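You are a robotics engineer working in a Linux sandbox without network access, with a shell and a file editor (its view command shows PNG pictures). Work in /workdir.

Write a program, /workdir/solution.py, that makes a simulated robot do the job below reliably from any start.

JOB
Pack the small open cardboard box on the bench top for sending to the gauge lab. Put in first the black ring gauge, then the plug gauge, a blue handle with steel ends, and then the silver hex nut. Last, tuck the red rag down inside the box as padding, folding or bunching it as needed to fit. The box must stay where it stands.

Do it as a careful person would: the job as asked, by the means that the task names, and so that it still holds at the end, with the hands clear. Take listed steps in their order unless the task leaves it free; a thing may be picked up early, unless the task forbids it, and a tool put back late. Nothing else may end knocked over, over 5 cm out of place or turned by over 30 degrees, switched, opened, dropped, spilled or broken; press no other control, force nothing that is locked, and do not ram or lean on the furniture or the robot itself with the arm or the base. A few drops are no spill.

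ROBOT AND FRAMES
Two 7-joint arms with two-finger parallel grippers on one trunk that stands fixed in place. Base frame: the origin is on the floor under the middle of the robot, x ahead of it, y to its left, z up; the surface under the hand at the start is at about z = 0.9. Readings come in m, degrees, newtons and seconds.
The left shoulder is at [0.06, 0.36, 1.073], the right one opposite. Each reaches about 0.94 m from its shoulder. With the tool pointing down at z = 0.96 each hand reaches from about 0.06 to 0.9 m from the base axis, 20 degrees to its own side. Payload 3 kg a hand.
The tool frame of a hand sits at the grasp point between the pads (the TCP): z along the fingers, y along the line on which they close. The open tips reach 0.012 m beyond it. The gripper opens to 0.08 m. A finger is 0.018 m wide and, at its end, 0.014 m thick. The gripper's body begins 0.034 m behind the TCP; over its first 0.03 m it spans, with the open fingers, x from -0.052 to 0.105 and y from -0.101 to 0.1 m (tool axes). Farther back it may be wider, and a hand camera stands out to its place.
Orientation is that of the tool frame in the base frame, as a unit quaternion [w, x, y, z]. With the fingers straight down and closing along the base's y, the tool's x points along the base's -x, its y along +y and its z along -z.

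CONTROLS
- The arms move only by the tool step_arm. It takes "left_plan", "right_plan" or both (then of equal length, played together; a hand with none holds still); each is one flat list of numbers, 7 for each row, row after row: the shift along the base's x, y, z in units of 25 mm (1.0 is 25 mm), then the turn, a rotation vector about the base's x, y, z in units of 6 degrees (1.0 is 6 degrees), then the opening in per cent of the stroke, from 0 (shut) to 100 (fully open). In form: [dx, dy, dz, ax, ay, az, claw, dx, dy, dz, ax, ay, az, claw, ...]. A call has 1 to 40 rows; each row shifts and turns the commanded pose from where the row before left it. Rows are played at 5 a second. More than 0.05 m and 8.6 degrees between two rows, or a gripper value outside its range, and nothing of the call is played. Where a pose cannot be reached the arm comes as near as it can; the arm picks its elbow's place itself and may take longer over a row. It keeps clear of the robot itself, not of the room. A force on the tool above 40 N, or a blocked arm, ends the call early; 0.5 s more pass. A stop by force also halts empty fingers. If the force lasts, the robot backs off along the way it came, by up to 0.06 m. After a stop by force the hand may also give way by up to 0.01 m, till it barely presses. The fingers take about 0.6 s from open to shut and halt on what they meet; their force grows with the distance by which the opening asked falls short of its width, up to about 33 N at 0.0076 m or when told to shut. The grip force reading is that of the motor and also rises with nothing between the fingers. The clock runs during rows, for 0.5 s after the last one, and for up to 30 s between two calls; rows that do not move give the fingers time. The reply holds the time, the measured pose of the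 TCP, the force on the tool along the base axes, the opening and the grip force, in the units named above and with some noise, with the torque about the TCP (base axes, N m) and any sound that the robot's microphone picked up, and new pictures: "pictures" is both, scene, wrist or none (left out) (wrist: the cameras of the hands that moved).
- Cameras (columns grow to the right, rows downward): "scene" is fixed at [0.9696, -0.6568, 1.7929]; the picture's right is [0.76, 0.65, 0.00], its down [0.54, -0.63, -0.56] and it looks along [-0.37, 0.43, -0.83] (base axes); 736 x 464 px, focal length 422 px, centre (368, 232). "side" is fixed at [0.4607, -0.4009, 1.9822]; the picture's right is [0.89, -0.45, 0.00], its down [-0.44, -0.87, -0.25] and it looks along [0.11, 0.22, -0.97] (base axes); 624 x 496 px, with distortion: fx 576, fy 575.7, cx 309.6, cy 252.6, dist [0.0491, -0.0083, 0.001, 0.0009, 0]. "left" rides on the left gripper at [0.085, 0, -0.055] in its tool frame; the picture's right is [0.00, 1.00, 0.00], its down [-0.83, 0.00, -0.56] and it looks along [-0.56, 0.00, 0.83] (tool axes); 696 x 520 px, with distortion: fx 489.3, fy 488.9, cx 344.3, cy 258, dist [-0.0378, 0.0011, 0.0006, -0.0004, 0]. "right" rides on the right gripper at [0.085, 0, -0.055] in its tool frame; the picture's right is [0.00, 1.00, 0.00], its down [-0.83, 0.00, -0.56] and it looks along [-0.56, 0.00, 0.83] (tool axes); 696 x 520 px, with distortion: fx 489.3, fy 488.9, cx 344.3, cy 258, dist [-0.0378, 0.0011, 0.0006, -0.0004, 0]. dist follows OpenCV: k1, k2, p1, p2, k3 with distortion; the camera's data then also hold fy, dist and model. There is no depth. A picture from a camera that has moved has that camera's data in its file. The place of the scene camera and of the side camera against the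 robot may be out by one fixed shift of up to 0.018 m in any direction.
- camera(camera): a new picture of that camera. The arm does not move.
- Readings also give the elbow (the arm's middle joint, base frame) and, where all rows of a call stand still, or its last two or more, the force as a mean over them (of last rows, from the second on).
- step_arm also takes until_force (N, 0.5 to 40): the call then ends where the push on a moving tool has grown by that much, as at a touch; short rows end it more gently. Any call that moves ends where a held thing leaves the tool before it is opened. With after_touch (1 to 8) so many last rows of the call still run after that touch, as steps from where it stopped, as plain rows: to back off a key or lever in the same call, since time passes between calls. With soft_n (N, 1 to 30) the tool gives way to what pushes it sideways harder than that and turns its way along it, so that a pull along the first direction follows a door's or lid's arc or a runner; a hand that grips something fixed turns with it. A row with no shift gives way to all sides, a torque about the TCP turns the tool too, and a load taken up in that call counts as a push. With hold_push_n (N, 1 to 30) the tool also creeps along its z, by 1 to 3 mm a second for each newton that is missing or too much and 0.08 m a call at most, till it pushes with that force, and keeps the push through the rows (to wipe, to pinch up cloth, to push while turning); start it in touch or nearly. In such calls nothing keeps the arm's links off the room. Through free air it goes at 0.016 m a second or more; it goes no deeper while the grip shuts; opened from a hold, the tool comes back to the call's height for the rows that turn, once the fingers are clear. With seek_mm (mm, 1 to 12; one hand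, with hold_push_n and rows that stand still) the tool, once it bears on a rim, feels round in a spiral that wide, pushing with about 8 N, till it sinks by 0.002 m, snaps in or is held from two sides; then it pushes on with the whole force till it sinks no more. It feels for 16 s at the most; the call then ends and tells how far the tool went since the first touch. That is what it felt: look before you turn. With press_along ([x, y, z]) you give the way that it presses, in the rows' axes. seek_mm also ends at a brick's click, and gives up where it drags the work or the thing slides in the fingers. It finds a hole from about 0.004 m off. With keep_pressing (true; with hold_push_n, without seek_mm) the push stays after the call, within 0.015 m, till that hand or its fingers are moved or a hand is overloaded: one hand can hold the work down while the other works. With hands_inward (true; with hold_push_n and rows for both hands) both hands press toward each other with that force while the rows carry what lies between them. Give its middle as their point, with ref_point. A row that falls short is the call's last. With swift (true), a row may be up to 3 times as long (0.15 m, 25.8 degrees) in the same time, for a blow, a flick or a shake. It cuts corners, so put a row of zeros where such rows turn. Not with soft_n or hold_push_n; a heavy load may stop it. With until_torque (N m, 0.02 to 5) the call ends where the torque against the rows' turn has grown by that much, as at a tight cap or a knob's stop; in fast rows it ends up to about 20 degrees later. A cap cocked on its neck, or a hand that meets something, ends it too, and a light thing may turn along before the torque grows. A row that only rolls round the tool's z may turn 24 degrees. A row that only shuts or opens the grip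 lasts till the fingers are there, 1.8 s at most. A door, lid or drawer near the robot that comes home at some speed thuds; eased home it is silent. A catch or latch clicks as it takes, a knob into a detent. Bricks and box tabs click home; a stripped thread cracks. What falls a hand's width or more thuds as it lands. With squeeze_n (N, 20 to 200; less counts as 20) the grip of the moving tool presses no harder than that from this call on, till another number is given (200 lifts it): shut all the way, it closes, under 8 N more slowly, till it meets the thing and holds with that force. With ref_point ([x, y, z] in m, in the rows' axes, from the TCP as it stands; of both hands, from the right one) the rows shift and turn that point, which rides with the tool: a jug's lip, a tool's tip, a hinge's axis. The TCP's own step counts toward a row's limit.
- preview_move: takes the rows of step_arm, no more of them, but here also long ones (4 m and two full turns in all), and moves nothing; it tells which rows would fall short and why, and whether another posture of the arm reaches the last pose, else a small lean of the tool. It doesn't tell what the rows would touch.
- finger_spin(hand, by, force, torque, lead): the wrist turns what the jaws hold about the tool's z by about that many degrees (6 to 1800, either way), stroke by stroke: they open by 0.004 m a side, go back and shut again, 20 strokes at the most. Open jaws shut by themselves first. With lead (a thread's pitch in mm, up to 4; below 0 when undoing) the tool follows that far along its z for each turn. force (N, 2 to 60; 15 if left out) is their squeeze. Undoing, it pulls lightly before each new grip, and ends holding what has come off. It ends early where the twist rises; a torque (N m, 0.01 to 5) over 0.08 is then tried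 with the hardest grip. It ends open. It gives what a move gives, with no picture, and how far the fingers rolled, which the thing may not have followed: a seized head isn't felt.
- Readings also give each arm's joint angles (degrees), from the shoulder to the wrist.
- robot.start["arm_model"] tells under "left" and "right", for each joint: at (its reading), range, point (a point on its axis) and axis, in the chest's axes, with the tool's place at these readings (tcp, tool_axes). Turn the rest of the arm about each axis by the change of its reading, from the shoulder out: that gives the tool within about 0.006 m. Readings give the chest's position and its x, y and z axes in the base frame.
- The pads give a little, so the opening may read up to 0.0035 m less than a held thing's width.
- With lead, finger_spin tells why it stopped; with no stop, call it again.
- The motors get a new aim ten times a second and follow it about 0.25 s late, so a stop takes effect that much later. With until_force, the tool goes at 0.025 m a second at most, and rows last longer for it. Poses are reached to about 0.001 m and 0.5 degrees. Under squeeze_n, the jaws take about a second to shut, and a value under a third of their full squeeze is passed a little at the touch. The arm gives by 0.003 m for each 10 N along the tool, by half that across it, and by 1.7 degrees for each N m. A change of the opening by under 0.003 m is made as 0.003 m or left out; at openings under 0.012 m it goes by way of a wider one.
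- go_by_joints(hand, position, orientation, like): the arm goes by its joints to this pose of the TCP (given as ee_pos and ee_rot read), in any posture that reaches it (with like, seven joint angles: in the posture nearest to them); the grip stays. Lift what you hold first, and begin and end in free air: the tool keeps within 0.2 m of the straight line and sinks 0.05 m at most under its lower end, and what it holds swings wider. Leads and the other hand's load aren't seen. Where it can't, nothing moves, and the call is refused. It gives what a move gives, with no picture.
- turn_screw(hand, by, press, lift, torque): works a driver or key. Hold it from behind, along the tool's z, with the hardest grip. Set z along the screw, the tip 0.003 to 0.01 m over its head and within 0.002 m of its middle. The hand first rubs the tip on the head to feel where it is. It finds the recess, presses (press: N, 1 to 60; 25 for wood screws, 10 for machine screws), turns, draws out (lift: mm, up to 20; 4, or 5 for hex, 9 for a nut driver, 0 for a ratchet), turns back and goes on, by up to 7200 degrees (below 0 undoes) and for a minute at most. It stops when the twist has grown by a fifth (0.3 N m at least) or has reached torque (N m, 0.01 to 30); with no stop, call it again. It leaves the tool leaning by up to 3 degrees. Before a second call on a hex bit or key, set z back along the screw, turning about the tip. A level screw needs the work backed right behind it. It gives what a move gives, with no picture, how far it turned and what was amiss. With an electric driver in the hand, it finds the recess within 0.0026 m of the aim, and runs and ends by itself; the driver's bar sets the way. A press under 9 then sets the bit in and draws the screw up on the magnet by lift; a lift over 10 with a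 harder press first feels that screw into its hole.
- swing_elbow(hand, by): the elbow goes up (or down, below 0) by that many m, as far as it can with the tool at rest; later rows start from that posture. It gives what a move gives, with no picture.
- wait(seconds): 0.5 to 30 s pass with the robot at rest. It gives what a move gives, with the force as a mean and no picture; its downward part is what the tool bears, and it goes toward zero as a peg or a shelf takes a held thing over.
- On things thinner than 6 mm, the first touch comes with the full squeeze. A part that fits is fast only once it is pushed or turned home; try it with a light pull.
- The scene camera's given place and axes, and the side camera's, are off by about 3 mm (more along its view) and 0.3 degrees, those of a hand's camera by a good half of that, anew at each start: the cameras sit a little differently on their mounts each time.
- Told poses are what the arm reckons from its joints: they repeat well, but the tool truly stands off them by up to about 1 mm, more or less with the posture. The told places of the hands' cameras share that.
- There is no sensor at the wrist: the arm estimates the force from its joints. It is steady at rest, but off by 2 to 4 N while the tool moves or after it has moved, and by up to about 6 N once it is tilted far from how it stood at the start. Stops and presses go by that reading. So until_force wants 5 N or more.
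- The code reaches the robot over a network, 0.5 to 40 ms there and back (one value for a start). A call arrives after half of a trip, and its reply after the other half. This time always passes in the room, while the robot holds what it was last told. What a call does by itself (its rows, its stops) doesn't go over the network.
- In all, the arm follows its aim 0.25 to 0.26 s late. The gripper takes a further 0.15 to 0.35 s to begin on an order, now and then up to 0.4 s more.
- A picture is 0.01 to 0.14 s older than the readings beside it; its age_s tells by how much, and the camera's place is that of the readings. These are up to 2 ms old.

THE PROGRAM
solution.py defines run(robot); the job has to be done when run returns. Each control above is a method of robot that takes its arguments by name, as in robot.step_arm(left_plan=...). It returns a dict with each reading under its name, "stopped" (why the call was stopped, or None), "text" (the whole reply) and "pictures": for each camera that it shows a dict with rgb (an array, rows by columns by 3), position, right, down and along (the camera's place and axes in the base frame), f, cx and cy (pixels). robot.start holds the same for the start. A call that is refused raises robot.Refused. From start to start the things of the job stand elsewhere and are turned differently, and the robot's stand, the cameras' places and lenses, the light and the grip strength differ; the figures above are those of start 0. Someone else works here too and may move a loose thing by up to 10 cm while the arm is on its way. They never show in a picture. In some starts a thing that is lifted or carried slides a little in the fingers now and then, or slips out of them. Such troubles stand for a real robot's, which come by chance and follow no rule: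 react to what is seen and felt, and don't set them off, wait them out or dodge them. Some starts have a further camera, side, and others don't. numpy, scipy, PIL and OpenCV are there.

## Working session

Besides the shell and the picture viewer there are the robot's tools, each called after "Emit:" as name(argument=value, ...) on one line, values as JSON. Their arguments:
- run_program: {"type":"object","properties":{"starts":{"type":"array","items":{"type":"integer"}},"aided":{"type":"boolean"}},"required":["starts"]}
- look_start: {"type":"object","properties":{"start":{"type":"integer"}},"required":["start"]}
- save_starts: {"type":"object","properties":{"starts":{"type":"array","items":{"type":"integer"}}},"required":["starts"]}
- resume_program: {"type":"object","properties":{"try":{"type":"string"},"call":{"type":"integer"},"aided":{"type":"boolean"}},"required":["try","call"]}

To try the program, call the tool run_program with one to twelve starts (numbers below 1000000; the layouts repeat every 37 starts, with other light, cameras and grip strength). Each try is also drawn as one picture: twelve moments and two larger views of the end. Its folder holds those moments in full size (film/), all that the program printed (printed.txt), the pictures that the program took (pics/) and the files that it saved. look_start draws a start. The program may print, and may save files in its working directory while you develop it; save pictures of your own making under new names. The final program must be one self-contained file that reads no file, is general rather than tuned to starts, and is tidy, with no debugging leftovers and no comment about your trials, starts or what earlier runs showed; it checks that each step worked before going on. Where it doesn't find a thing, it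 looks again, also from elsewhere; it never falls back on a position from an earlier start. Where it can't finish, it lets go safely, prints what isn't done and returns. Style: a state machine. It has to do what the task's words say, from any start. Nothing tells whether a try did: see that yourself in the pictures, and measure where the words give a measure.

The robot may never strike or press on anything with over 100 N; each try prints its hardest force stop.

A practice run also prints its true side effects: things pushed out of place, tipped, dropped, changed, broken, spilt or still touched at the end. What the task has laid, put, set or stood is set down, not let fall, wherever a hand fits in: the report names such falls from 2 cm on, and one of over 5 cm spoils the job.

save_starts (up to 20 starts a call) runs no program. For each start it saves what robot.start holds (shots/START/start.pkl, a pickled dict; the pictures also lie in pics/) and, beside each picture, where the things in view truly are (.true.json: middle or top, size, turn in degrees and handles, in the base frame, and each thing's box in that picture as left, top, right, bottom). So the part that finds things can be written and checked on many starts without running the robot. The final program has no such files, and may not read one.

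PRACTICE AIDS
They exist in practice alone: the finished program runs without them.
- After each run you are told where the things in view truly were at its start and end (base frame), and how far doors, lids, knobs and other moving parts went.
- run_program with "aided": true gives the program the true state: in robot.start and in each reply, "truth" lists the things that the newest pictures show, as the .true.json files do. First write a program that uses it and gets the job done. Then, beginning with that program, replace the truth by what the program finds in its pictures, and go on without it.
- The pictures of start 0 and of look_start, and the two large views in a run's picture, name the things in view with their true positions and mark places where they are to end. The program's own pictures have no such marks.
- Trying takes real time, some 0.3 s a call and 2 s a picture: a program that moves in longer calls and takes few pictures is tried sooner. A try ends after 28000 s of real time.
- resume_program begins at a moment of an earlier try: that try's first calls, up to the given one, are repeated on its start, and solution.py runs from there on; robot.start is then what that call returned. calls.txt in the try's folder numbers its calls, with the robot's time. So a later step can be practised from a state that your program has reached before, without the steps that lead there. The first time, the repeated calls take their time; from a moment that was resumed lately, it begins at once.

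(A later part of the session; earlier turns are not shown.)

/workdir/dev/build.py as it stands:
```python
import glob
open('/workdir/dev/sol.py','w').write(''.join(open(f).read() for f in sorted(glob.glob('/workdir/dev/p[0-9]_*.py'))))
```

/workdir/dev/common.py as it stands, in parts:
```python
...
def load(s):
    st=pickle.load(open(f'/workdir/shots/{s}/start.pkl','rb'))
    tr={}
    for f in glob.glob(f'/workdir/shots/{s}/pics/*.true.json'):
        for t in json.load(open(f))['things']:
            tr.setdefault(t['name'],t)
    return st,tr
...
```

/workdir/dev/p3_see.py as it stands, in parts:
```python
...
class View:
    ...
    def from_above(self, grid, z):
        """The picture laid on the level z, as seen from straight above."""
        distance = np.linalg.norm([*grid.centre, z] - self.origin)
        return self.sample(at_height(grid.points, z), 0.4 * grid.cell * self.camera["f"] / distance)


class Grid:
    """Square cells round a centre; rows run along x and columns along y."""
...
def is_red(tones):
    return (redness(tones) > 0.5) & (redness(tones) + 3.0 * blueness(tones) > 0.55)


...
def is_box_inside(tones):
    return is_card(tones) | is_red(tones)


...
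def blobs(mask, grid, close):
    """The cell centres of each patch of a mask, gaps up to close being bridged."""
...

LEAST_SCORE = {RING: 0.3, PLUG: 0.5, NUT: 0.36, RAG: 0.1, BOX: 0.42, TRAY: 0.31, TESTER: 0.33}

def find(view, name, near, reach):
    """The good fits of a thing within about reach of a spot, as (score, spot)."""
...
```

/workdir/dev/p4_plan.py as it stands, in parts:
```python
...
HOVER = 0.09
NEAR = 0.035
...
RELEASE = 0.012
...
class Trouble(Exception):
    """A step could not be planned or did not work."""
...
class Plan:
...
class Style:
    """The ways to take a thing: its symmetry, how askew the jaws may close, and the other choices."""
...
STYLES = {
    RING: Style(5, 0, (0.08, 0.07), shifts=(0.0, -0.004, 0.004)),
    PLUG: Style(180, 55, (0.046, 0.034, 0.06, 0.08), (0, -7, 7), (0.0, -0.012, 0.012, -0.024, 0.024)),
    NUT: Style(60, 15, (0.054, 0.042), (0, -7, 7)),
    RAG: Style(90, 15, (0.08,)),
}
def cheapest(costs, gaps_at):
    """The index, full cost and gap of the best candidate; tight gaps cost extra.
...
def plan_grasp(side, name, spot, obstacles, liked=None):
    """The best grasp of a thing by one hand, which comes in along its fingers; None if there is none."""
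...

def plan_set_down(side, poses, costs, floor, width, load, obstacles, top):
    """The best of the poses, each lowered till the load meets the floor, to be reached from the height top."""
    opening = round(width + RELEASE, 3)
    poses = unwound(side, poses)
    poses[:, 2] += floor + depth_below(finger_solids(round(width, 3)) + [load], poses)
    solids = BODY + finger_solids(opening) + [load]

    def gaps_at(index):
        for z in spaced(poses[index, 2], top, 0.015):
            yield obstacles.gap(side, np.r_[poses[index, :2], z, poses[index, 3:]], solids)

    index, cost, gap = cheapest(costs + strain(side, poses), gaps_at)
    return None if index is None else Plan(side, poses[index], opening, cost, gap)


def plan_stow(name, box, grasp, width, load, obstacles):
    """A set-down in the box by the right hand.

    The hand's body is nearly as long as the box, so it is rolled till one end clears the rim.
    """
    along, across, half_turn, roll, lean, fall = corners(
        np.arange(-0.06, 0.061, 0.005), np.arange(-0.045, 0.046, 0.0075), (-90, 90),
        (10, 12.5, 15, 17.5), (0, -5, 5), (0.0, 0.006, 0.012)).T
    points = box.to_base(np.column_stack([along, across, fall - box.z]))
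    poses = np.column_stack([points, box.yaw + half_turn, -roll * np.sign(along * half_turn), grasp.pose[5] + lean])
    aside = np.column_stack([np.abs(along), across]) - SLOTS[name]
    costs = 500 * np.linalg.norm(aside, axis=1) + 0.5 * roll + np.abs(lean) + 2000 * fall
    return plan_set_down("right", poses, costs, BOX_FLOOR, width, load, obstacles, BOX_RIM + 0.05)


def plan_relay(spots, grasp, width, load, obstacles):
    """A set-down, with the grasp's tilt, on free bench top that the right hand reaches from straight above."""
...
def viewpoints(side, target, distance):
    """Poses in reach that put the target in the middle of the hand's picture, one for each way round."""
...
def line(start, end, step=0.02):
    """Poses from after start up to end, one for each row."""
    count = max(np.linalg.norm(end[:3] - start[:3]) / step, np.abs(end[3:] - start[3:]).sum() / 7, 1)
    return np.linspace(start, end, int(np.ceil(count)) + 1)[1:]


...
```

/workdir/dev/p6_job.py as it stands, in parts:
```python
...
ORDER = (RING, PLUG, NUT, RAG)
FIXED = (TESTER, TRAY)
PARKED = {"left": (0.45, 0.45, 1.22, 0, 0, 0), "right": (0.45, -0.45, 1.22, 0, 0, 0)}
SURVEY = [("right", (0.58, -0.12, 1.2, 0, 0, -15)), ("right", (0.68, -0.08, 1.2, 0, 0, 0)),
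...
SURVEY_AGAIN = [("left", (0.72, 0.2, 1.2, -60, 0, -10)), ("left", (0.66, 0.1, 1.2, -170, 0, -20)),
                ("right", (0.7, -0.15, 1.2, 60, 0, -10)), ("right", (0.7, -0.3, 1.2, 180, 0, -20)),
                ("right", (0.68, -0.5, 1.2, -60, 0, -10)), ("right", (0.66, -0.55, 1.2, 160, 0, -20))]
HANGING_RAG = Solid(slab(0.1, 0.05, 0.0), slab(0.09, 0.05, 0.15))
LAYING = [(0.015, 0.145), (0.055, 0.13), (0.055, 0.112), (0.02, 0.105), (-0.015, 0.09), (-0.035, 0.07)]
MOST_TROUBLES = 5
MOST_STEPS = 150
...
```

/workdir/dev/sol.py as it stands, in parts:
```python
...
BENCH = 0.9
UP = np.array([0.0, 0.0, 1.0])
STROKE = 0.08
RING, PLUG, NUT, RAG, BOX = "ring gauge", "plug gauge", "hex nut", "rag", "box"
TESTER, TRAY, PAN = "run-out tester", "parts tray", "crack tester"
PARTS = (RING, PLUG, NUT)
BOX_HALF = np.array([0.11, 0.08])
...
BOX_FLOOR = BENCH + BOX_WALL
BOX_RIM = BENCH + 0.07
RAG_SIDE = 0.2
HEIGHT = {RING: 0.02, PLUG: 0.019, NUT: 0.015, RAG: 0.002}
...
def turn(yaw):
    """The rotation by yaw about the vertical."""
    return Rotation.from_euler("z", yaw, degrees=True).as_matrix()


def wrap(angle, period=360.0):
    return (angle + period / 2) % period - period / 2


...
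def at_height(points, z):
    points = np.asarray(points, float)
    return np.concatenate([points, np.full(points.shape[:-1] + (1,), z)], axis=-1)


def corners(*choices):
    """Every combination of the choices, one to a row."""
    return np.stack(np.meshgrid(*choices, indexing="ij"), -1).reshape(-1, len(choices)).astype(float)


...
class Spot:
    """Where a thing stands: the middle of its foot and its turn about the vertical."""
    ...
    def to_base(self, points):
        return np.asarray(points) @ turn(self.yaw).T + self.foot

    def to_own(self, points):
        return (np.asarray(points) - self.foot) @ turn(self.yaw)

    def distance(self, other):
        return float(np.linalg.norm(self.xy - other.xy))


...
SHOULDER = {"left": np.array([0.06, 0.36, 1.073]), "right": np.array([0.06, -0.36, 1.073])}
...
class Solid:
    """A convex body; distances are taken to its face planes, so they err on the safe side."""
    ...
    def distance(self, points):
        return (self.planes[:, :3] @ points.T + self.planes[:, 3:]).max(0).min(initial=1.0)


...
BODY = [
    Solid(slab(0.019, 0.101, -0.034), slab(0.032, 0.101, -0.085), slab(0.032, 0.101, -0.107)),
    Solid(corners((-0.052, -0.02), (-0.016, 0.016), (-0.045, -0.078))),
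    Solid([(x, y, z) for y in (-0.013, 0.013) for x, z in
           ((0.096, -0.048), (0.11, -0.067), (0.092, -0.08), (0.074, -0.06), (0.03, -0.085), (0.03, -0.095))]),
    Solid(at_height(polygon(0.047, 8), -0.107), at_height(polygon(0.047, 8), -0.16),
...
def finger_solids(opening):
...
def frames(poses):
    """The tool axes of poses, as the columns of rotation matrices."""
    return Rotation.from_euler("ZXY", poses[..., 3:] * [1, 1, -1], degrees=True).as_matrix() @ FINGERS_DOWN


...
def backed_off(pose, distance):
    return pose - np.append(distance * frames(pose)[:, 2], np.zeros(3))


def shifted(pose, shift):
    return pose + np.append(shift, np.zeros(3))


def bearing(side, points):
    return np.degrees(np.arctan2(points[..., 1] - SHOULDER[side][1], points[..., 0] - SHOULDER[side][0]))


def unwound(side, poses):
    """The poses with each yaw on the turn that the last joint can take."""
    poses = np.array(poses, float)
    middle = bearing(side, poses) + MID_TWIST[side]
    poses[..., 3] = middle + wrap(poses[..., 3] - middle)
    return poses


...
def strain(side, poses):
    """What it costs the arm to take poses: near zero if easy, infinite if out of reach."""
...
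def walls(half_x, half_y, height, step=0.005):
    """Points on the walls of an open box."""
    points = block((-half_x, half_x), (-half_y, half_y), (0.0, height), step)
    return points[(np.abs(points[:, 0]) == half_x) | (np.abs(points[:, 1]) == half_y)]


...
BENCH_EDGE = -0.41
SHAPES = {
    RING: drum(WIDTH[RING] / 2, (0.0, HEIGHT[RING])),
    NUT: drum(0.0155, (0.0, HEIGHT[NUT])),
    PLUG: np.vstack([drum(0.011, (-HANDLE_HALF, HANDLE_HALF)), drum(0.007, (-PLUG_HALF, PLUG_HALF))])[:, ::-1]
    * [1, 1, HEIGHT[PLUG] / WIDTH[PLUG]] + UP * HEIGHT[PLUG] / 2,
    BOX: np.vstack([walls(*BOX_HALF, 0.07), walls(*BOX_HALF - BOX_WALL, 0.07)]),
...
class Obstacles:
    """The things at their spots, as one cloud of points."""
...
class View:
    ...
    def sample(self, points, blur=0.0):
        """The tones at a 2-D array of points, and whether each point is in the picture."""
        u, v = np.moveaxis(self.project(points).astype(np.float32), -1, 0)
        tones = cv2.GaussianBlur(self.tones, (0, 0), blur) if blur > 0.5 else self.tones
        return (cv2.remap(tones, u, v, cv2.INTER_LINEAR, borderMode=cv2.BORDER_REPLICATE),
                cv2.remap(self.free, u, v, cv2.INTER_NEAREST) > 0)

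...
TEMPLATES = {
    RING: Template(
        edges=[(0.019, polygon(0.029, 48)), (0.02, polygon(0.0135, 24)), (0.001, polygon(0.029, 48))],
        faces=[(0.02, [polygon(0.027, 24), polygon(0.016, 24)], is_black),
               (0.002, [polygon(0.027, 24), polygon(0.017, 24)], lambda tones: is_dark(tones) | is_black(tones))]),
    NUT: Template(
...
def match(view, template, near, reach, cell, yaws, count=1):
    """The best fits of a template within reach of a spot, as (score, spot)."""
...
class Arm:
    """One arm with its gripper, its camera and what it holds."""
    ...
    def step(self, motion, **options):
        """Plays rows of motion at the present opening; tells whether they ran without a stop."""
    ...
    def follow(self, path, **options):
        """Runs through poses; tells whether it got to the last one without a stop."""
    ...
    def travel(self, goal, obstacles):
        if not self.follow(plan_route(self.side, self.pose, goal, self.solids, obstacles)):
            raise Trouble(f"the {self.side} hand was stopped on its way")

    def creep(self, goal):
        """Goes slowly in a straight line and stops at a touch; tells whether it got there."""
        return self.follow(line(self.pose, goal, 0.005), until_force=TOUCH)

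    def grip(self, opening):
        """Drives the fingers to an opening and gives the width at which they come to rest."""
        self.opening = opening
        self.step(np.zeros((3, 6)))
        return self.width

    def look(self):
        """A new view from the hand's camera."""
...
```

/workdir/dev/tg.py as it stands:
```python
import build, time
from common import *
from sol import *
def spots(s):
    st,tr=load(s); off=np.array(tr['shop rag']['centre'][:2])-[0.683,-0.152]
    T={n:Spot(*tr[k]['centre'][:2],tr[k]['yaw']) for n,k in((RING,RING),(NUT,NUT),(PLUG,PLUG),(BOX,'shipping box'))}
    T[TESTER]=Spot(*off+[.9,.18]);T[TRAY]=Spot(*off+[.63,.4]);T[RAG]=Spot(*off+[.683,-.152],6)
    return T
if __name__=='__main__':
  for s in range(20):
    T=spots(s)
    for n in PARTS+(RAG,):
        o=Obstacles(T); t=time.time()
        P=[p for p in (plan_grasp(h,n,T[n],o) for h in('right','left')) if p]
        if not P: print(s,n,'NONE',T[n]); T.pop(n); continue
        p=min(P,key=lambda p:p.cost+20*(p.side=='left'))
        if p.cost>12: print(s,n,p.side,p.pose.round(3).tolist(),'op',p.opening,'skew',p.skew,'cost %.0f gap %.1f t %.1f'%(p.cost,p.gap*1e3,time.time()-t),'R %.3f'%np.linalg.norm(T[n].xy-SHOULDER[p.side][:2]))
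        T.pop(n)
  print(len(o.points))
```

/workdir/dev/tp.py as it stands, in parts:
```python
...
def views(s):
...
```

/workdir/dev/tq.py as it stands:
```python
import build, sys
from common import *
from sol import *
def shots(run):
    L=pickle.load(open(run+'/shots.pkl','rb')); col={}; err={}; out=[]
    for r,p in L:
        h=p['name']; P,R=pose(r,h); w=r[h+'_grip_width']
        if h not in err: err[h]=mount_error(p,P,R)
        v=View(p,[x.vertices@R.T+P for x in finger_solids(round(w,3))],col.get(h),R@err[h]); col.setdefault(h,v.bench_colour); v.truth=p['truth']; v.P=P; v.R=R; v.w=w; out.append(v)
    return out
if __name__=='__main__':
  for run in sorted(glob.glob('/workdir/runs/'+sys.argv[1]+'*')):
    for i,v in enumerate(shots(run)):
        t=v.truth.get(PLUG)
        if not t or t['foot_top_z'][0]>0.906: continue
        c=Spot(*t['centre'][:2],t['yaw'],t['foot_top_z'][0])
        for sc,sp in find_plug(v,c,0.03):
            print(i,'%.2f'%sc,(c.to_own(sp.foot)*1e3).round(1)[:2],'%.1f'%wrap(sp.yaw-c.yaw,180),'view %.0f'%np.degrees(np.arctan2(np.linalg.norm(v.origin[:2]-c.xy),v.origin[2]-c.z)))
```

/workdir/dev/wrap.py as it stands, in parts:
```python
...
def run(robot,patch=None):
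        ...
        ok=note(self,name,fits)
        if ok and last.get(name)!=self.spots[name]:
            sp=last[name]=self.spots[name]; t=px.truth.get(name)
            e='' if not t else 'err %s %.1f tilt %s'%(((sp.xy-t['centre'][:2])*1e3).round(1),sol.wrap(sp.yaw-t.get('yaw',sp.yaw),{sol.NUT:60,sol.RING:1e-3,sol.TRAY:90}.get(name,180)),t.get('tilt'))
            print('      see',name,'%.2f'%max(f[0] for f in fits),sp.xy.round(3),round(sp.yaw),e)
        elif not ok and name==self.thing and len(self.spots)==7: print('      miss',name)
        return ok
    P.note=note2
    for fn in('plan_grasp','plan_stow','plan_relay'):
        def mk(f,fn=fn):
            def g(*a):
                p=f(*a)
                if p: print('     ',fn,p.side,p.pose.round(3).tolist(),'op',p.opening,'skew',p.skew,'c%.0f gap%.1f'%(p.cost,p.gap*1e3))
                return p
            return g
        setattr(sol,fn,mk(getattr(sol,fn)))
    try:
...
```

View /workdir/view/a.png

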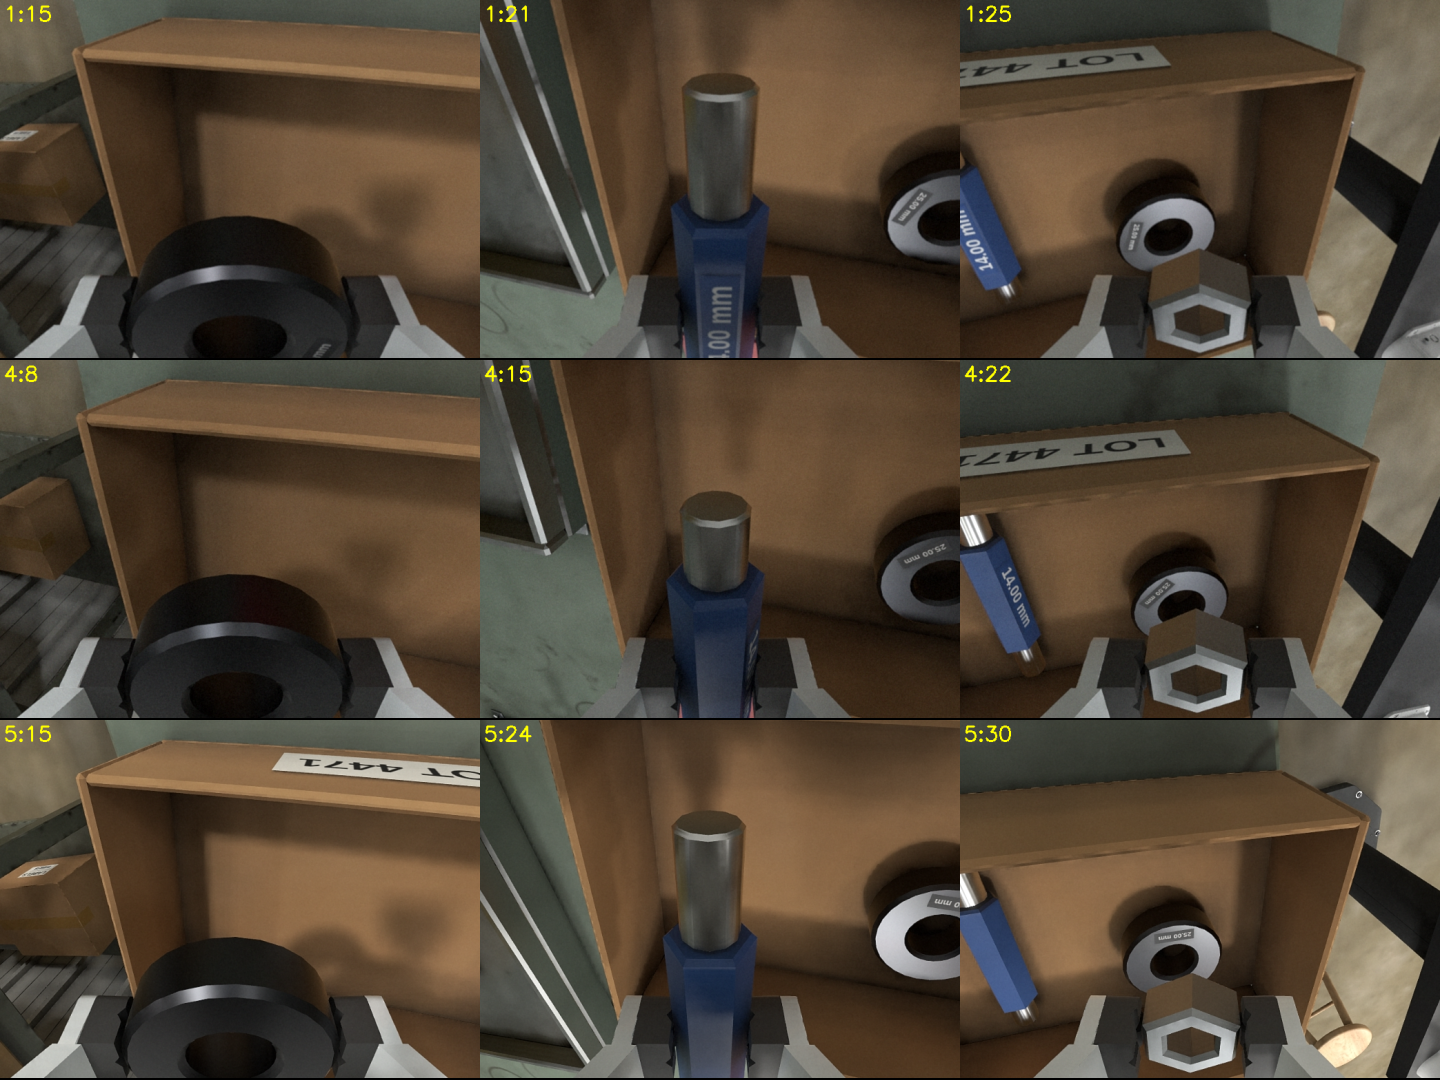

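```bash
cd /workdir/dev; for n in run-out "parts tray" box; do for f in ../runs/00[678]*/log.txt; do grep "see $n" $f | head -8 | tail -1 | cut -c10-90; done; done; cat > t1.py <<'E'
from tq import *
import re
rng=np.random.default_rng(0)
def sc(view,spot):
    rim=spot.to_base(SHAPES[BOX]); rim=rim[rim[:,2]>BOX_RIM-1e-3]
    seen=view.sample(rim[None])[1].mean()
    return seen, match(view,TEMPLATES[BOX],spot,0.004,0.0008,[spot.yaw])[0][0]/max(seen*min(1,0.4+seen),.02)
for s,idx in ((1,(15,21,25,27,28,29,30)),(4,(8,15,22,25,26,27)),(5,(15,24,30))):
    V=shots(f'../runs/008_start{s}')
    for i in idx:
        v=V[i]; t=v.truth[BOX]; sp=Spot(*t['centre'][:2],t['yaw'])
        W=[]
        for k in range(30):
            a=rng.uniform(0,6.28); d=rng.uniform(.02,.1); W.append(sc(v,Spot(sp.x+d*np.cos(a),sp.y+d*np.sin(a),sp.yaw))[1])
        print(s,i,v.P[2],'seen %.2f score %.2f'%sc(v,sp),'wrong',np.sort(W)[-4:].round(2))
E
python t1.py
```

```text
 run-out tester 0.54 [1.002 0.082] 0 err [2. 2.] 0.0 tilt None
 run-out tester 0.52 [0.952 0.129] 0 err [ 1.8 -0.8] 0.0 tilt None
 run-out tester 0.53 [0.95 0.08] 0 err [-0.4  0.4] 0.0 tilt None
 run-out tester 0.57 [1.002 0.081] 0 err [2.  1.2] 0.0 tilt None
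 parts tray 0.65 [0.73  0.297] 0 err [-0.2 -3. ] 0.0 tilt 0
 parts tray 0.62 [0.675 0.348] 0 err [-5.2 -1.8] 0.0 tilt 0
 parts tray 0.68 [0.677 0.301] 0 err [-2.6  1. ] 0.0 tilt 0
 parts tray 0.63 [0.728 0.295] 0 err [-1.6 -4.6] 0.0 tilt 0
 box 0.74 [ 0.76  -0.549] -4 err [-0.4 -1. ] 0.0 tilt 0
 box 0.84 [ 0.779 -0.52 ] -94 err [-0.4 -0.8] -0.4 tilt 0
 box 0.75 [ 0.714 -0.473] 2 err [-0.4 -0.4] 0.6 tilt 0
 box 0.50 [ 0.724 -0.605] -11 err [-0.4 -1.8] -0.2 tilt 0
1 15 1.0152 seen 0.39 score 0.41 wrong [0.18 0.18 0.2  0.27]
1 21 1.015 seen 0.22 score 0.70 wrong [0.19 0.26 0.3  0.49]
1 25 1.0123 seen 0.33 score 0.68 wrong [0.13 0.14 0.19 0.27]
1 27 1.1651 seen 0.00 score 0.00 wrong [0.05 0.08 0.09 0.12]
1 28 1.0053 seen 0.00 score 0.00 wrong [0. 0. 0. 0.]
1 29 1.1501 seen 0.66 score 0.37 wrong [0.04 0.06 0.17 0.23]
1 30 0.9707 seen 0.09 score 1.04 wrong [0.34 0.43 0.65 0.82]
4 8 1.0148 seen 0.39 score 0.40 wrong [0.12 0.12 0.14 0.22]
4 15 1.0166 seen 0.22 score 0.74 wrong [0.14 0.19 0.22 0.23]
4 22 1.0112 seen 0.33 score 0.70 wrong [0.14 0.16 0.27 0.32]
4 25 1.0049 seen 0.00 score 0.00 wrong [0.   0.   0.02 0.02]
4 26 1.1492 seen 0.66 score 0.39 wrong [0.1  0.11 0.15 0.24]
4 27 0.9711 seen 0.11 score 0.83 wrong [0.44 0.48 0.49 0.63]
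5 15 1.0168 seen 0.43 score 0.25 wrong [0.12 0.13 0.13 0.23]
5 24 1.0145 seen 0.24 score 0.61 wrong [0.21 0.22 0.22 0.32]
5 30 1.0095 seen 0.33 score 0.63 wrong [0.09 0.1  0.12 0.12]
```

```bash
cd /workdir/dev; cp -r /workdir/dev /tmp/dev_009; python - <<'E'
import re
s=open('p3_see.py').read()
s+='''
def shows_box(view, box):
    """Whether as much of the box's rim as the picture holds lies where it should."""
    seen = view.sample(box.to_base(RIM)[None])[1].mean()
    score, _ = match(view, TEMPLATES[BOX], box, 0.004, 0.0008, [box.yaw])[0]
    return seen > 0.1 and score > 0.33 * seen * min(0.4 + seen, 1)


def find_stray(view, box, known):
    """Patches in the box that are neither card nor among the known points, as (area, spot)."""
    grid = Grid(box.xy, 0.14, 0.002)
    points = at_height(grid.points, BOX_FLOOR + 0.01)
    tones, seen = view.sample(points, 1.0)
    at_rim = view.origin + (points - view.origin) * (view.origin[2] - BOX_RIM) / (view.origin[2] - points[..., 2:])
    inside = (np.abs(box.to_own(at_rim)[..., :2]) < BOX_HALF - 0.008).all(-1)
    apart = known.tree.query(points)[0] > 0.008
    patches = blobs(seen & inside & apart & ~is_box_inside(tones), grid, 0.01)
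    return [(len(patch), Spot(*patch.mean(0), z=BOX_FLOOR)) for patch in patches if len(patch) > 60]


def rag_change(before, after, rag):
    """The share of the bench top round the rag that is red in only one of two views."""
    grid = Grid(rag.xy, RAG_SIDE, 0.003)
    (old, old_seen), (new, new_seen) = (view.from_above(grid, rag.z) for view in (before, after))
    return (is_red(old) != is_red(new))[old_seen & new_seen].mean()


def rag_on_rim(view, box):
    """The points of the box's rim that the rag covers in a view, in the box's own frame."""
    tones, seen = view.sample(box.to_base(RIM)[None], 1.5)
    return RIM[(is_red(tones) & seen)[0]]

'''
s=s.replace('''LEAST_SCORE = {''','''RIM = np.array([point for point in walls(*BOX_HALF - 0.001, 0.07) if point[2] == 0.07])
LEAST_SCORE = {''')
open('p3_see.py','w').write(s)

s=open('p4_plan.py').read()
s=s.replace('''def plan_set_down(''','''def plan_drag(side, name, spot, obstacles):
    """A pose that presses the shut fingers on a part, to pull it toward the shoulder; None if there is none."""
    yaw, pitch, shift = corners(range(0, 360, 15), range(-55, 36, 5), STYLES[name].shifts).T
    points = spot.to_base(np.column_stack([shift, 0 * shift, np.full(len(shift), HEIGHT[name])]))
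    poses = unwound(side, np.column_stack([points, yaw, 0 * yaw, pitch]))
    lowest_edge = np.column_stack([0.009 * np.sign(pitch), 0 * pitch, np.full(len(pitch), 0.012)])
    poses[:, :3] -= np.einsum("nij,nj->ni", frames(poses), lowest_edge)
    solids = BODY + finger_solids(0.0)

    def gaps_at(index):
        for share in np.linspace(0, 1, 5):
            yield obstacles.gap(side, shifted(poses[index], share * pull(side, spot)), solids)
            yield obstacles.gap(side, backed_off(poses[index], share * HOVER), solids)

    index, cost, gap = cheapest(strain(side, poses) + np.abs(pitch) + 600 * np.abs(shift), gaps_at)
    return None if index is None else Plan(side, poses[index], 0.0, cost, gap)


def pull(side, spot):
    return turn(bearing(side, spot.xy)) @ [-0.06, 0, 0]


def plan_set_down(''')
s=s.replace("(10, 12.5, 15, 17.5), (0, -5, 5), (0.0, 0.006, 0.012)).T","(10, 12.5, 15, 17.5), (0, -5, 5), (0.0, 0.006, 0.012, 0.025)).T")
s=s.replace("RAG: Style(90, 15, (0.08,)),","RAG: Style(90, 15, (0.08,), shifts=(0.0, -0.03, 0.03)),")
open('p4_plan.py','w').write(s)

s=open('p6_job.py').read()
a=s.index('MOST_TROUBLES = 5'); 
s=s[:a]+'''MOST_STEPS = 200


class State(enum.Enum):
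    SURVEY = enum.auto()
    SEARCH = enum.auto()
    APPROACH = enum.auto()
    GRASP = enum.auto()
    DRAG = enum.auto()
    CARRY = enum.auto()
    SET_DOWN = enum.auto()
    CHECK = enum.auto()
    PINCH = enum.auto()
    LAY = enum.auto()
    INSPECT = enum.auto()
    TUCK = enum.auto()
    NEXT = enum.auto()
    RECOVER = enum.auto()
    FINISH = enum.auto()
    DONE = enum.auto()


# How many troubles a state may have with one thing before the job is given up.
PATIENCE = dict.fromkeys(State, 6) | {State.SURVEY: 1, State.SEARCH: 2, State.DRAG: 3}


class Packer:
    """The state machine: each state is a method that gives the next state."""

    def __init__(self, robot):
        self.arms = {side: Arm(robot, side) for side in SHOULDER}
        self.arm = self.arms["right"]
        self.spots = {}
        self.to_pack = list(ORDER)
        self.grasp_plan = None
        self.set_down_plan = None
        self.troubles = []

    def run(self):
        state, steps = State.SURVEY, 0
        while state is not State.DONE:
            steps += 1
            if steps > MOST_STEPS or any(self.troubles.count(s) > PATIENCE[s] for s in State):
                state = State.FINISH
            try:
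                state = getattr(self, state.name.lower())()
            except Trouble as trouble:
                print(f"{self.thing}: {trouble}")
                self.troubles.append(state)
                state = State.DONE if state is State.FINISH else State.RECOVER

    # ------------------------------------------------------------ what is known

    @property
    def thing(self):
        return self.to_pack[0] if self.to_pack else None

    @property
    def packed(self):
        return [name for name in PARTS if name not in self.to_pack]

    @property
    def surroundings(self):
        """Everything but the thing that is being packed."""
        return Obstacles({name: spot for name, spot in self.spots.items() if name != self.thing})

    @property
    def obstacles(self):
        return self.surroundings if self.arm.load else Obstacles(self.spots)

    def lies_on(self, name, point, half):
        return name in self.spots and bool(np.all(np.abs(self.spots[name].to_own(point[:3])[:2]) < half))

    def in_box(self, point):
        return self.lies_on(BOX, point, BOX_HALF)

    def is_plausible(self, name, spot):
        if name == TESTER:
            return spot.x + BENCH_EDGE > 0.3
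        if name in PARTS:
            on_tester = self.lies_on(TESTER, spot.foot - [0.1, 0, 0], (0.15, 0.12))
            return not (on_tester or self.lies_on(TRAY, spot.foot, (0.1, 0.125)))
        return True

    def note(self, name, fits):
        """Takes the best plausible fit as the thing's spot; tells whether there was one."""
        fits = [fit for fit in fits if self.is_plausible(name, fit[1])]
        if not fits:
            return False
        spot = max(fits, key=lambda fit: fit[0])[1]
        if name == BOX and BOX in self.spots:
            spot = replace(spot, yaw=self.spots[BOX].yaw + wrap(spot.yaw - self.spots[BOX].yaw, 180))
        self.spots[name] = spot
        return True

    def is_holding(self):
        return self.arm.load is not None and self.arm.width > 0.6 * HEIGHT[self.thing]

    def mind_load(self):
        if not self.is_holding():
            raise Trouble("it is not between the fingers")

    # ------------------------------------------------------------ looking

    def use(self, side):
        """Makes an arm the working one, with the other one parked."""
        self.park(self.arms["left" if side == "right" else "right"])
        self.arm = self.arms[side]

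    def park(self, arm):
        if np.linalg.norm(arm.pose[:3] - PARKED[arm.side][:3]) > 0.02:
            arm.travel(unwound(arm.side, PARKED[arm.side]), self.obstacles)

    def look_from(self, side, pose):
        self.use(side)
        if not self.arm.load:
            self.arm.opening = STROKE
        self.arm.travel(unwound(side, pose), self.obstacles)
        return self.arm.look()

    def see(self, view, name, reach):
        """Looks in a view for a thing near its last spot."""
        return self.note(name, find(view, name, self.spots[name], reach))

    def views_of(self, name, distance):
        """Yields views that show a thing, each from another side, until none is left."""
        for pose in viewpoints("right", self.spots[name].foot, distance):
            view = self.look_from("right", pose)
            if self.see(view, name, 0.13):
                yield view

    def view_of(self, name, distance):
        for view in self.views_of(name, distance):
            return view
        raise Trouble(f"the {name} is not where it was")

    def see_in_box(self, view, name):
        fits = find(view, name, replace(self.spots[BOX], z=BOX_FLOOR), 0.13)
        return self.note(name, [fit for fit in fits if self.in_box(fit[1].foot)])

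    def sweep(self, names):
        """Looks over the whole bench for things, and again from elsewhere for those still missing."""
        fits = {name: [] for name in names}
        for number, (side, pose) in enumerate(SURVEY + SURVEY_AGAIN, 1):
            view = self.look_from(side, pose)
            for name in names:
                fits[name] += find(view, name, Spot(0.75, pose[1]), 0.3)
            missing = [name for name in names if not self.note(name, fits[name]) and name != TRAY]
            if number >= len(SURVEY) and not missing:
                return
        raise Trouble("not seen on the bench: " + ", ".join(missing))

    # ------------------------------------------------------------ choosing

    def best_grasp(self, sides, liked=None):
        obstacles = self.obstacles
        plans = [plan_grasp(side, self.thing, self.spots[self.thing], obstacles, liked) for side in sides]
        return min(filter(None, plans), key=lambda plan: plan.cost + 20 * (plan.side == "left"), default=None)

    def go_above_set_down(self):
        """Plans the held part's set-down, in the box if the grasp suits that, and brings it above there."""
        arm, grasp, plan = self.arm, self.grasp_plan, None
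        if arm.side == "right" and grasp.skew <= 15 and -16 < grasp.pose[5] < 6:
            plan = plan_stow(self.thing, self.spots[BOX], grasp, arm.width, arm.load, self.obstacles)
        plan = plan or plan_relay(self.spots, grasp, arm.width, arm.load, self.obstacles)
        if plan is None:
            raise Trouble("there is no room to set it down")
        self.set_down_plan = plan
        arm.travel(shifted(plan.pose, (0.088 if self.in_box(plan.pose) else 0.025) * UP), self.obstacles)

    def over_box(self, across, height):
        """The upright pose over the box's middle, with the jaws closing across the box."""
        box = self.spots[BOX]
        yaw = min((box.yaw, box.yaw + 180), key=lambda yaw: strain("right", np.r_[box.foot, yaw, 0, 0]))
        return unwound("right", np.r_[box.to_base([0, across, height]), yaw, 0, 0])

    # ------------------------------------------------------------ states

    def survey(self):
        """Finds the box, the things to pack and the equipment that stands in the way."""
        self.sweep((TESTER, TRAY, BOX, *ORDER))
        self.view_of(BOX, 0.36)
        return State.APPROACH

    def search(self):
        """Finds the thing anew: near its last spot, or else anywhere on the bench."""
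        name = self.thing
        self.spots[name] = spot = replace(self.spots[name], z=BENCH)
        side = "right" if spot.y < 0.1 else "left"
        for pose in viewpoints(side, spot.foot, 0.32)[:2]:
            if self.see(self.look_from(side, pose), name, 0.2):
                break
        else:
            self.sweep([name])
        if self.in_box(self.spots[name].foot):
            return State.INSPECT if name == RAG else State.CHECK
        return State.PINCH if name == RAG else State.APPROACH

    def approach(self):
        """Brings a hand over the part and looks at it from there."""
        self.grasp_plan = plan = self.best_grasp(SHOULDER)
        if plan is None or self.troubles[-3:] == [State.GRASP] * 3:
            return State.DRAG
        self.use(plan.side)
        self.arm.opening = plan.opening
        self.arm.travel(backed_off(plan.pose, HOVER), self.obstacles)
        view = self.arm.look()
        if not (self.see(view, self.thing, 0.02) or self.see(view, self.thing, 0.12)):
            raise Trouble("it is not under the hand")
        return State.GRASP

    def grasp(self):
        """Comes down on the part, with a last look on the way, shuts the hand and lifts."""
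        arm, name, spot = self.arm, self.thing, self.spots[self.thing]
        self.grasp_plan = plan = self.best_grasp([arm.side], self.grasp_plan.pose)
        if plan is None or np.any(np.abs(backed_off(plan.pose, HOVER) - arm.pose) > SMALL_CHANGE):
            return State.APPROACH
        arm.opening = plan.opening
        arm.follow(line(arm.pose, backed_off(plan.pose, HOVER)))
        if not arm.creep(backed_off(plan.pose, NEAR)):
            raise Trouble("the hand met something above it")
        seen = self.see(arm.look(), name, 0.03)
        if self.spots[name].distance(spot) > 0.007 or not (seen or State.GRASP in self.troubles):
            raise Trouble("it is no longer where it was")
        if not arm.creep(plan.pose) and np.linalg.norm(arm.pose[:3] - plan.pose[:3]) > 0.004:
            raise Trouble("the fingers met something beside it")
        arm.grip(0.0)
        held = Spot(*(spot.xy if name == PLUG else plan.pose[:2]), plan.pose[3], spot.z)
        arm.load = Solid((held.to_base(SHAPES[name]) - plan.pose[:3]) @ frames(plan.pose))
        self.mind_load()
        arm.follow(line(arm.pose, backed_off(plan.pose, NEAR), 0.01))
        return State.CARRY

    def drag(self):
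        """Draws a part that cannot be grasped where it lies nearer, under the shut fingers."""
        name, spot = self.thing, self.spots[self.thing]
        plans = [plan_drag(side, name, spot, self.surroundings) for side in SHOULDER]
        plan = min(filter(None, plans), key=lambda plan: plan.cost, default=None)
        if plan is None:
            raise Trouble("no hand can reach it where it lies")
        self.use(plan.side)
        arm = self.arm
        arm.opening = 0.0
        arm.travel(backed_off(plan.pose, HOVER), self.obstacles)
        if not self.see(arm.look(), name, 0.03) or self.spots[name].distance(spot) > 0.012:
            raise Trouble("it is not under the hand")
        arm.creep(shifted(plan.pose, 0.01 * UP))
        arm.creep(shifted(plan.pose, -0.004 * UP))
        arm.follow(line(arm.pose, shifted(arm.pose, pull(plan.side, spot)), 0.004),
                   hold_push_n=10, press_along=[0, 0, -1])
        arm.follow(line(arm.pose, backed_off(arm.pose, NEAR), 0.01))
        self.troubles.append(State.DRAG)
        return State.SEARCH

    def carry(self):
        """Brings the held part above its place and makes sure that the box has not moved."""
        self.mind_load()
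        self.go_above_set_down()
        if self.in_box(self.set_down_plan.pose) and not shows_box(self.arm.look(), self.spots[BOX]):
            view = self.view_of(BOX, 0.3)
            for name in self.packed:
                self.see_in_box(view, name)
            self.go_above_set_down()
        return State.SET_DOWN

    def set_down(self):
        """Lowers the part till it stands, lets go with the fingertips off the floor, and rises."""
        arm, plan, above = self.arm, self.set_down_plan, self.arm.pose
        self.mind_load()
        arm.creep(plan.pose)
        if arm.pose[2] > plan.pose[2] + 0.015:
            arm.follow(line(arm.pose, above, 0.01))
            raise Trouble("it met something on its way down")
        arm.follow([shifted(arm.pose, (0.0015 + RELEASE / 2 * abs(frames(plan.pose)[2, 1])) * UP)])
        arm.grip(plan.opening)
        middle = frames(plan.pose) @ arm.load.vertices.mean(0) + plan.pose[:3]
        self.spots[self.thing] = Spot(*middle[:2], plan.pose[3])
        arm.load = None
        arm.follow(line(arm.pose, shifted(above, 0.01 * UP), 0.01))
        return State.CHECK if self.in_box(middle) else State.APPROACH

    def check(self):
        """Looks into the box for the part, which may also lie askew."""
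        strays = []
        for view in itertools.islice(self.views_of(BOX, 0.3), 2):
            for name in self.packed:
                self.see_in_box(view, name)
            if self.see_in_box(view, self.thing):
                return State.NEXT
            strays.append(find_stray(view, self.spots[BOX], self.surroundings))
        if strays and all(strays) and self.note(self.thing, strays[0]):
            return State.NEXT
        raise Trouble("it is not seen in the box")

    def pinch(self):
        """Presses the open fingers on the rag's middle, shuts them and lifts the fold."""
        expected = self.spots[RAG]
        whole = self.view_of(RAG, 0.36)
        if self.spots[RAG].distance(expected) > 0.025:
            return State.PINCH
        arm, plan = self.arm, self.best_grasp(["right"])
        if plan is None:
            raise Trouble("the hand cannot take it where it lies")
        arm.travel(backed_off(plan.pose, HOVER), self.obstacles)
        change = rag_change(whole, arm.look(), self.spots[RAG])
        print("rag change", change)
        if change > 0.06:
            raise Trouble("it is no longer where it was")
        arm.creep(shifted(plan.pose, -0.006 * UP))
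        arm.step(np.zeros((2, 6)), hold_push_n=6)
        arm.opening = 0.0
        arm.step(np.zeros((6, 6)), hold_push_n=6)
        arm.load = HANGING_RAG
        arm.follow(line(arm.pose, shifted(plan.pose, 0.19 * UP), 0.015))
        return State.LAY

    def lay(self):
        """Lowers the doubled rag along one wall and lays it over the parts."""
        arm = self.arm
        self.mind_load()
        arm.travel(self.over_box(0.015, 0.25), self.obstacles)
        if not shows_box(arm.look(), self.spots[BOX]):
            print("box not shown")
        self.mind_load()
        way = [arm.pose] + [self.over_box(*point) for point in LAYING]
        if not arm.follow(np.vstack([line(*leg, 0.008) for leg in zip(way, way[1:])])):
            raise Trouble("the hand was stopped over the box")
        arm.creep(self.over_box(-0.035, 0.044))
        arm.grip(0.014)
        arm.load = None
        arm.follow(line(arm.pose, self.over_box(-0.035, 0.12), 0.007))
        return State.INSPECT

    def inspect(self):
        """Looks from several sides whether the rag is in the box and under its rim."""
        for view in itertools.islice(self.views_of(BOX, 0.32), 3):
            print("on rim", len(rag_on_rim(view, self.spots[BOX])))
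        return State.NEXT

    def tuck(self):
        return State.NEXT

    def next(self):
        self.to_pack.pop(0)
        self.troubles.clear()
        if not self.to_pack:
            return State.FINISH
        return State.PINCH if self.thing == RAG else State.APPROACH

    def recover(self):
        """Backs the hand out and goes on from what it holds."""
        arm = self.arm
        if any(name not in self.spots for name in (TESTER, BOX, *ORDER)):
            return State.SURVEY
        if arm.load:
            arm.grip(0.0)
            if self.is_holding():
                return State.LAY if self.thing == RAG else State.CARRY
            self.spots[self.thing] = Spot(*arm.pose[:2])
            arm.load = None
        self.rise()
        return State.SEARCH

    def rise(self):
        """Takes the empty hand up out of the box or off the bench, and opens it."""
        arm, pose = self.arm, self.arm.pose
        if self.in_box(pose) and pose[2] < BOX_RIM + 0.04:
            arm.follow(line(pose, shifted(pose, (BOX_RIM + 0.04 - pose[2]) * UP), 0.01))
        elif pose[2] < BENCH + 0.05:
            arm.follow(line(pose, backed_off(pose, 0.05), 0.01))
        arm.grip(STROKE)

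    def finish(self):
        """Sets down what is still held, tells what is not done and parks the hands."""
        arm = self.arm
        if self.to_pack:
            print("not packed: " + ", ".join(self.to_pack))
        if arm.load:
            arm.creep(np.r_[arm.pose[:2], BENCH + 0.015, arm.pose[3:]])
            arm.grip(min(arm.width + RELEASE, STROKE))
            arm.load = None
            self.rise()
        for arm in self.arms.values():
            self.park(arm)
        return State.DONE


def run(robot):
    Packer(robot).run()
'''
s=s.replace("FIXED = (TESTER, TRAY)\n","").replace("MOST_STEPS = 200","SMALL_CHANGE = (0.012, 0.012, 0.012, 11, 8, 6)\nMOST_STEPS = 200")
open('p6_job.py','w').write(s)
s=open('wrap.py').read()
s=s.replace("'plan_relay'):","'plan_relay','plan_drag'):")
open('wrap.py','w').write(s)
E
python build.py; cat > ../solution.py <<'E'
import sys; sys.path.insert(0,'/workdir/dev')
from wrap import run
E
cat tg2.py; python - <<'E'
from tg import *
for s in (2,4,6,16):
    T=spots(s)
    for n in (PLUG,RING):
        o=Obstacles({k:v for k,v in T.items() if k!=n})
        for h in SHOULDER:
            p=plan_drag(h,n,T[n],o); print(s,n,h,p and (p.pose.round(3).tolist(),round(p.cost),p.gap))
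E
```

```text
from tg import *
def load_of(name,spot,pose):
    return Solid((replace(spot,yaw=pose[3]).to_base(SHAPES[name])-pose[:3])@frames(pose))
for s in range(20):
    T=spots(s)
    for n in PARTS:
        o=Obstacles(T); t=time.time()
        p=min([p for p in (plan_grasp(h,n,T[n],o) for h in('right','left')) if p],key=lambda p:p.cost+20*(p.side=='left'))
        sp=T.pop(n); o=Obstacles(T); L=load_of(n,sp,p.pose); q=None; t=time.time()
        if p.side=='right' and p.skew<=15 and -15<=p.pose[5]<=5: q=plan_stow(n,T[BOX],p,WIDTH[n],L,o)
        msg=''
        if q is None or q.cost>45:
            if q: msg+='(direct cost %.0f) '%q.cost
            r=plan_relay(T,p,WIDTH[n],L,o); msg+='relay %s %s c%.0f'%(p.side,r.pose.round(2).tolist(),r.cost)
            T[n]=sp=Spot(*r.pose[:2],r.pose[3]); p=plan_grasp('right',n,sp,Obstacles(T)); T.pop(n); L=load_of(n,sp,p.pose); msg+=' g%.0f'%p.cost
            q=plan_stow(n,T[BOX],p,WIDTH[n],L,o)
        T[n]=Spot(*q.pose[:2],q.pose[3],BOX_FLOOR)
        print(s,n[:4],T[BOX].to_own(q.pose[:3]).round(3).tolist(),q.pose[3:].round().tolist(),'c%.0f gap%.1f t%.1f'%(q.cost,q.gap*1e3,time.time()-t),msg)
2 plug gauge left ([0.896, -0.024, 0.933, -180.0, 0.0, -55.0], 137, np.float64(0.002647985406415825))
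2 plug gauge right ([0.904, -0.06, 0.934, 195.0, 0.0, -45.0], 56, np.float64(0.009704304890963925))
2 ring gauge left ([0.681, 0.078, 0.932, -75.0, 0.0, 0.0], 0, 0.01)
2 ring gauge right ([0.681, 0.078, 0.932, 75.0, 0.0, 0.0], 0, 0.01)
4 plug gauge left ([0.853, -0.001, 0.934, -30.0, 0.0, 25.0], 30, 0.01)
4 plug gauge right ([0.852, 0.001, 0.934, 15.0, 0.0, 30.0], 31, 0.01)
4 ring gauge left ([0.623, -0.038, 0.932, -75.0, 0.0, 0.0], 0, 0.01)
4 ring gauge right ([0.623, -0.038, 0.932, 75.0, 0.0, 0.0], 0, 0.01)
6 plug gauge left ([0.906, 0.041, 0.934, -195.0, 0.0, -45.0], 48, 0.01)
6 plug gauge right ([0.895, 0.046, 0.933, 210.0, 0.0, -55.0], 85, 0.01)
6 ring gauge left ([0.796, 0.184, 0.932, -60.0, 0.0, 0.0], 0, 0.01)
6 ring gauge right ([0.793, 0.182, 0.935, 210.0, 0.0, -50.0], 53, 0.01)
16 plug gauge left ([0.857, 0.124, 0.933, -30.0, 0.0, 15.0], 16, 0.01)
16 plug gauge right ([0.847, 0.126, 0.933, 195.0, 0.0, -55.0], 70, 0.01)
16 ring gauge left None
16 ring gauge right ([0.898, -0.038, 0.935, 195.0, 0.0, -40.0], 89, np.float64(0.003386611973999169))
```

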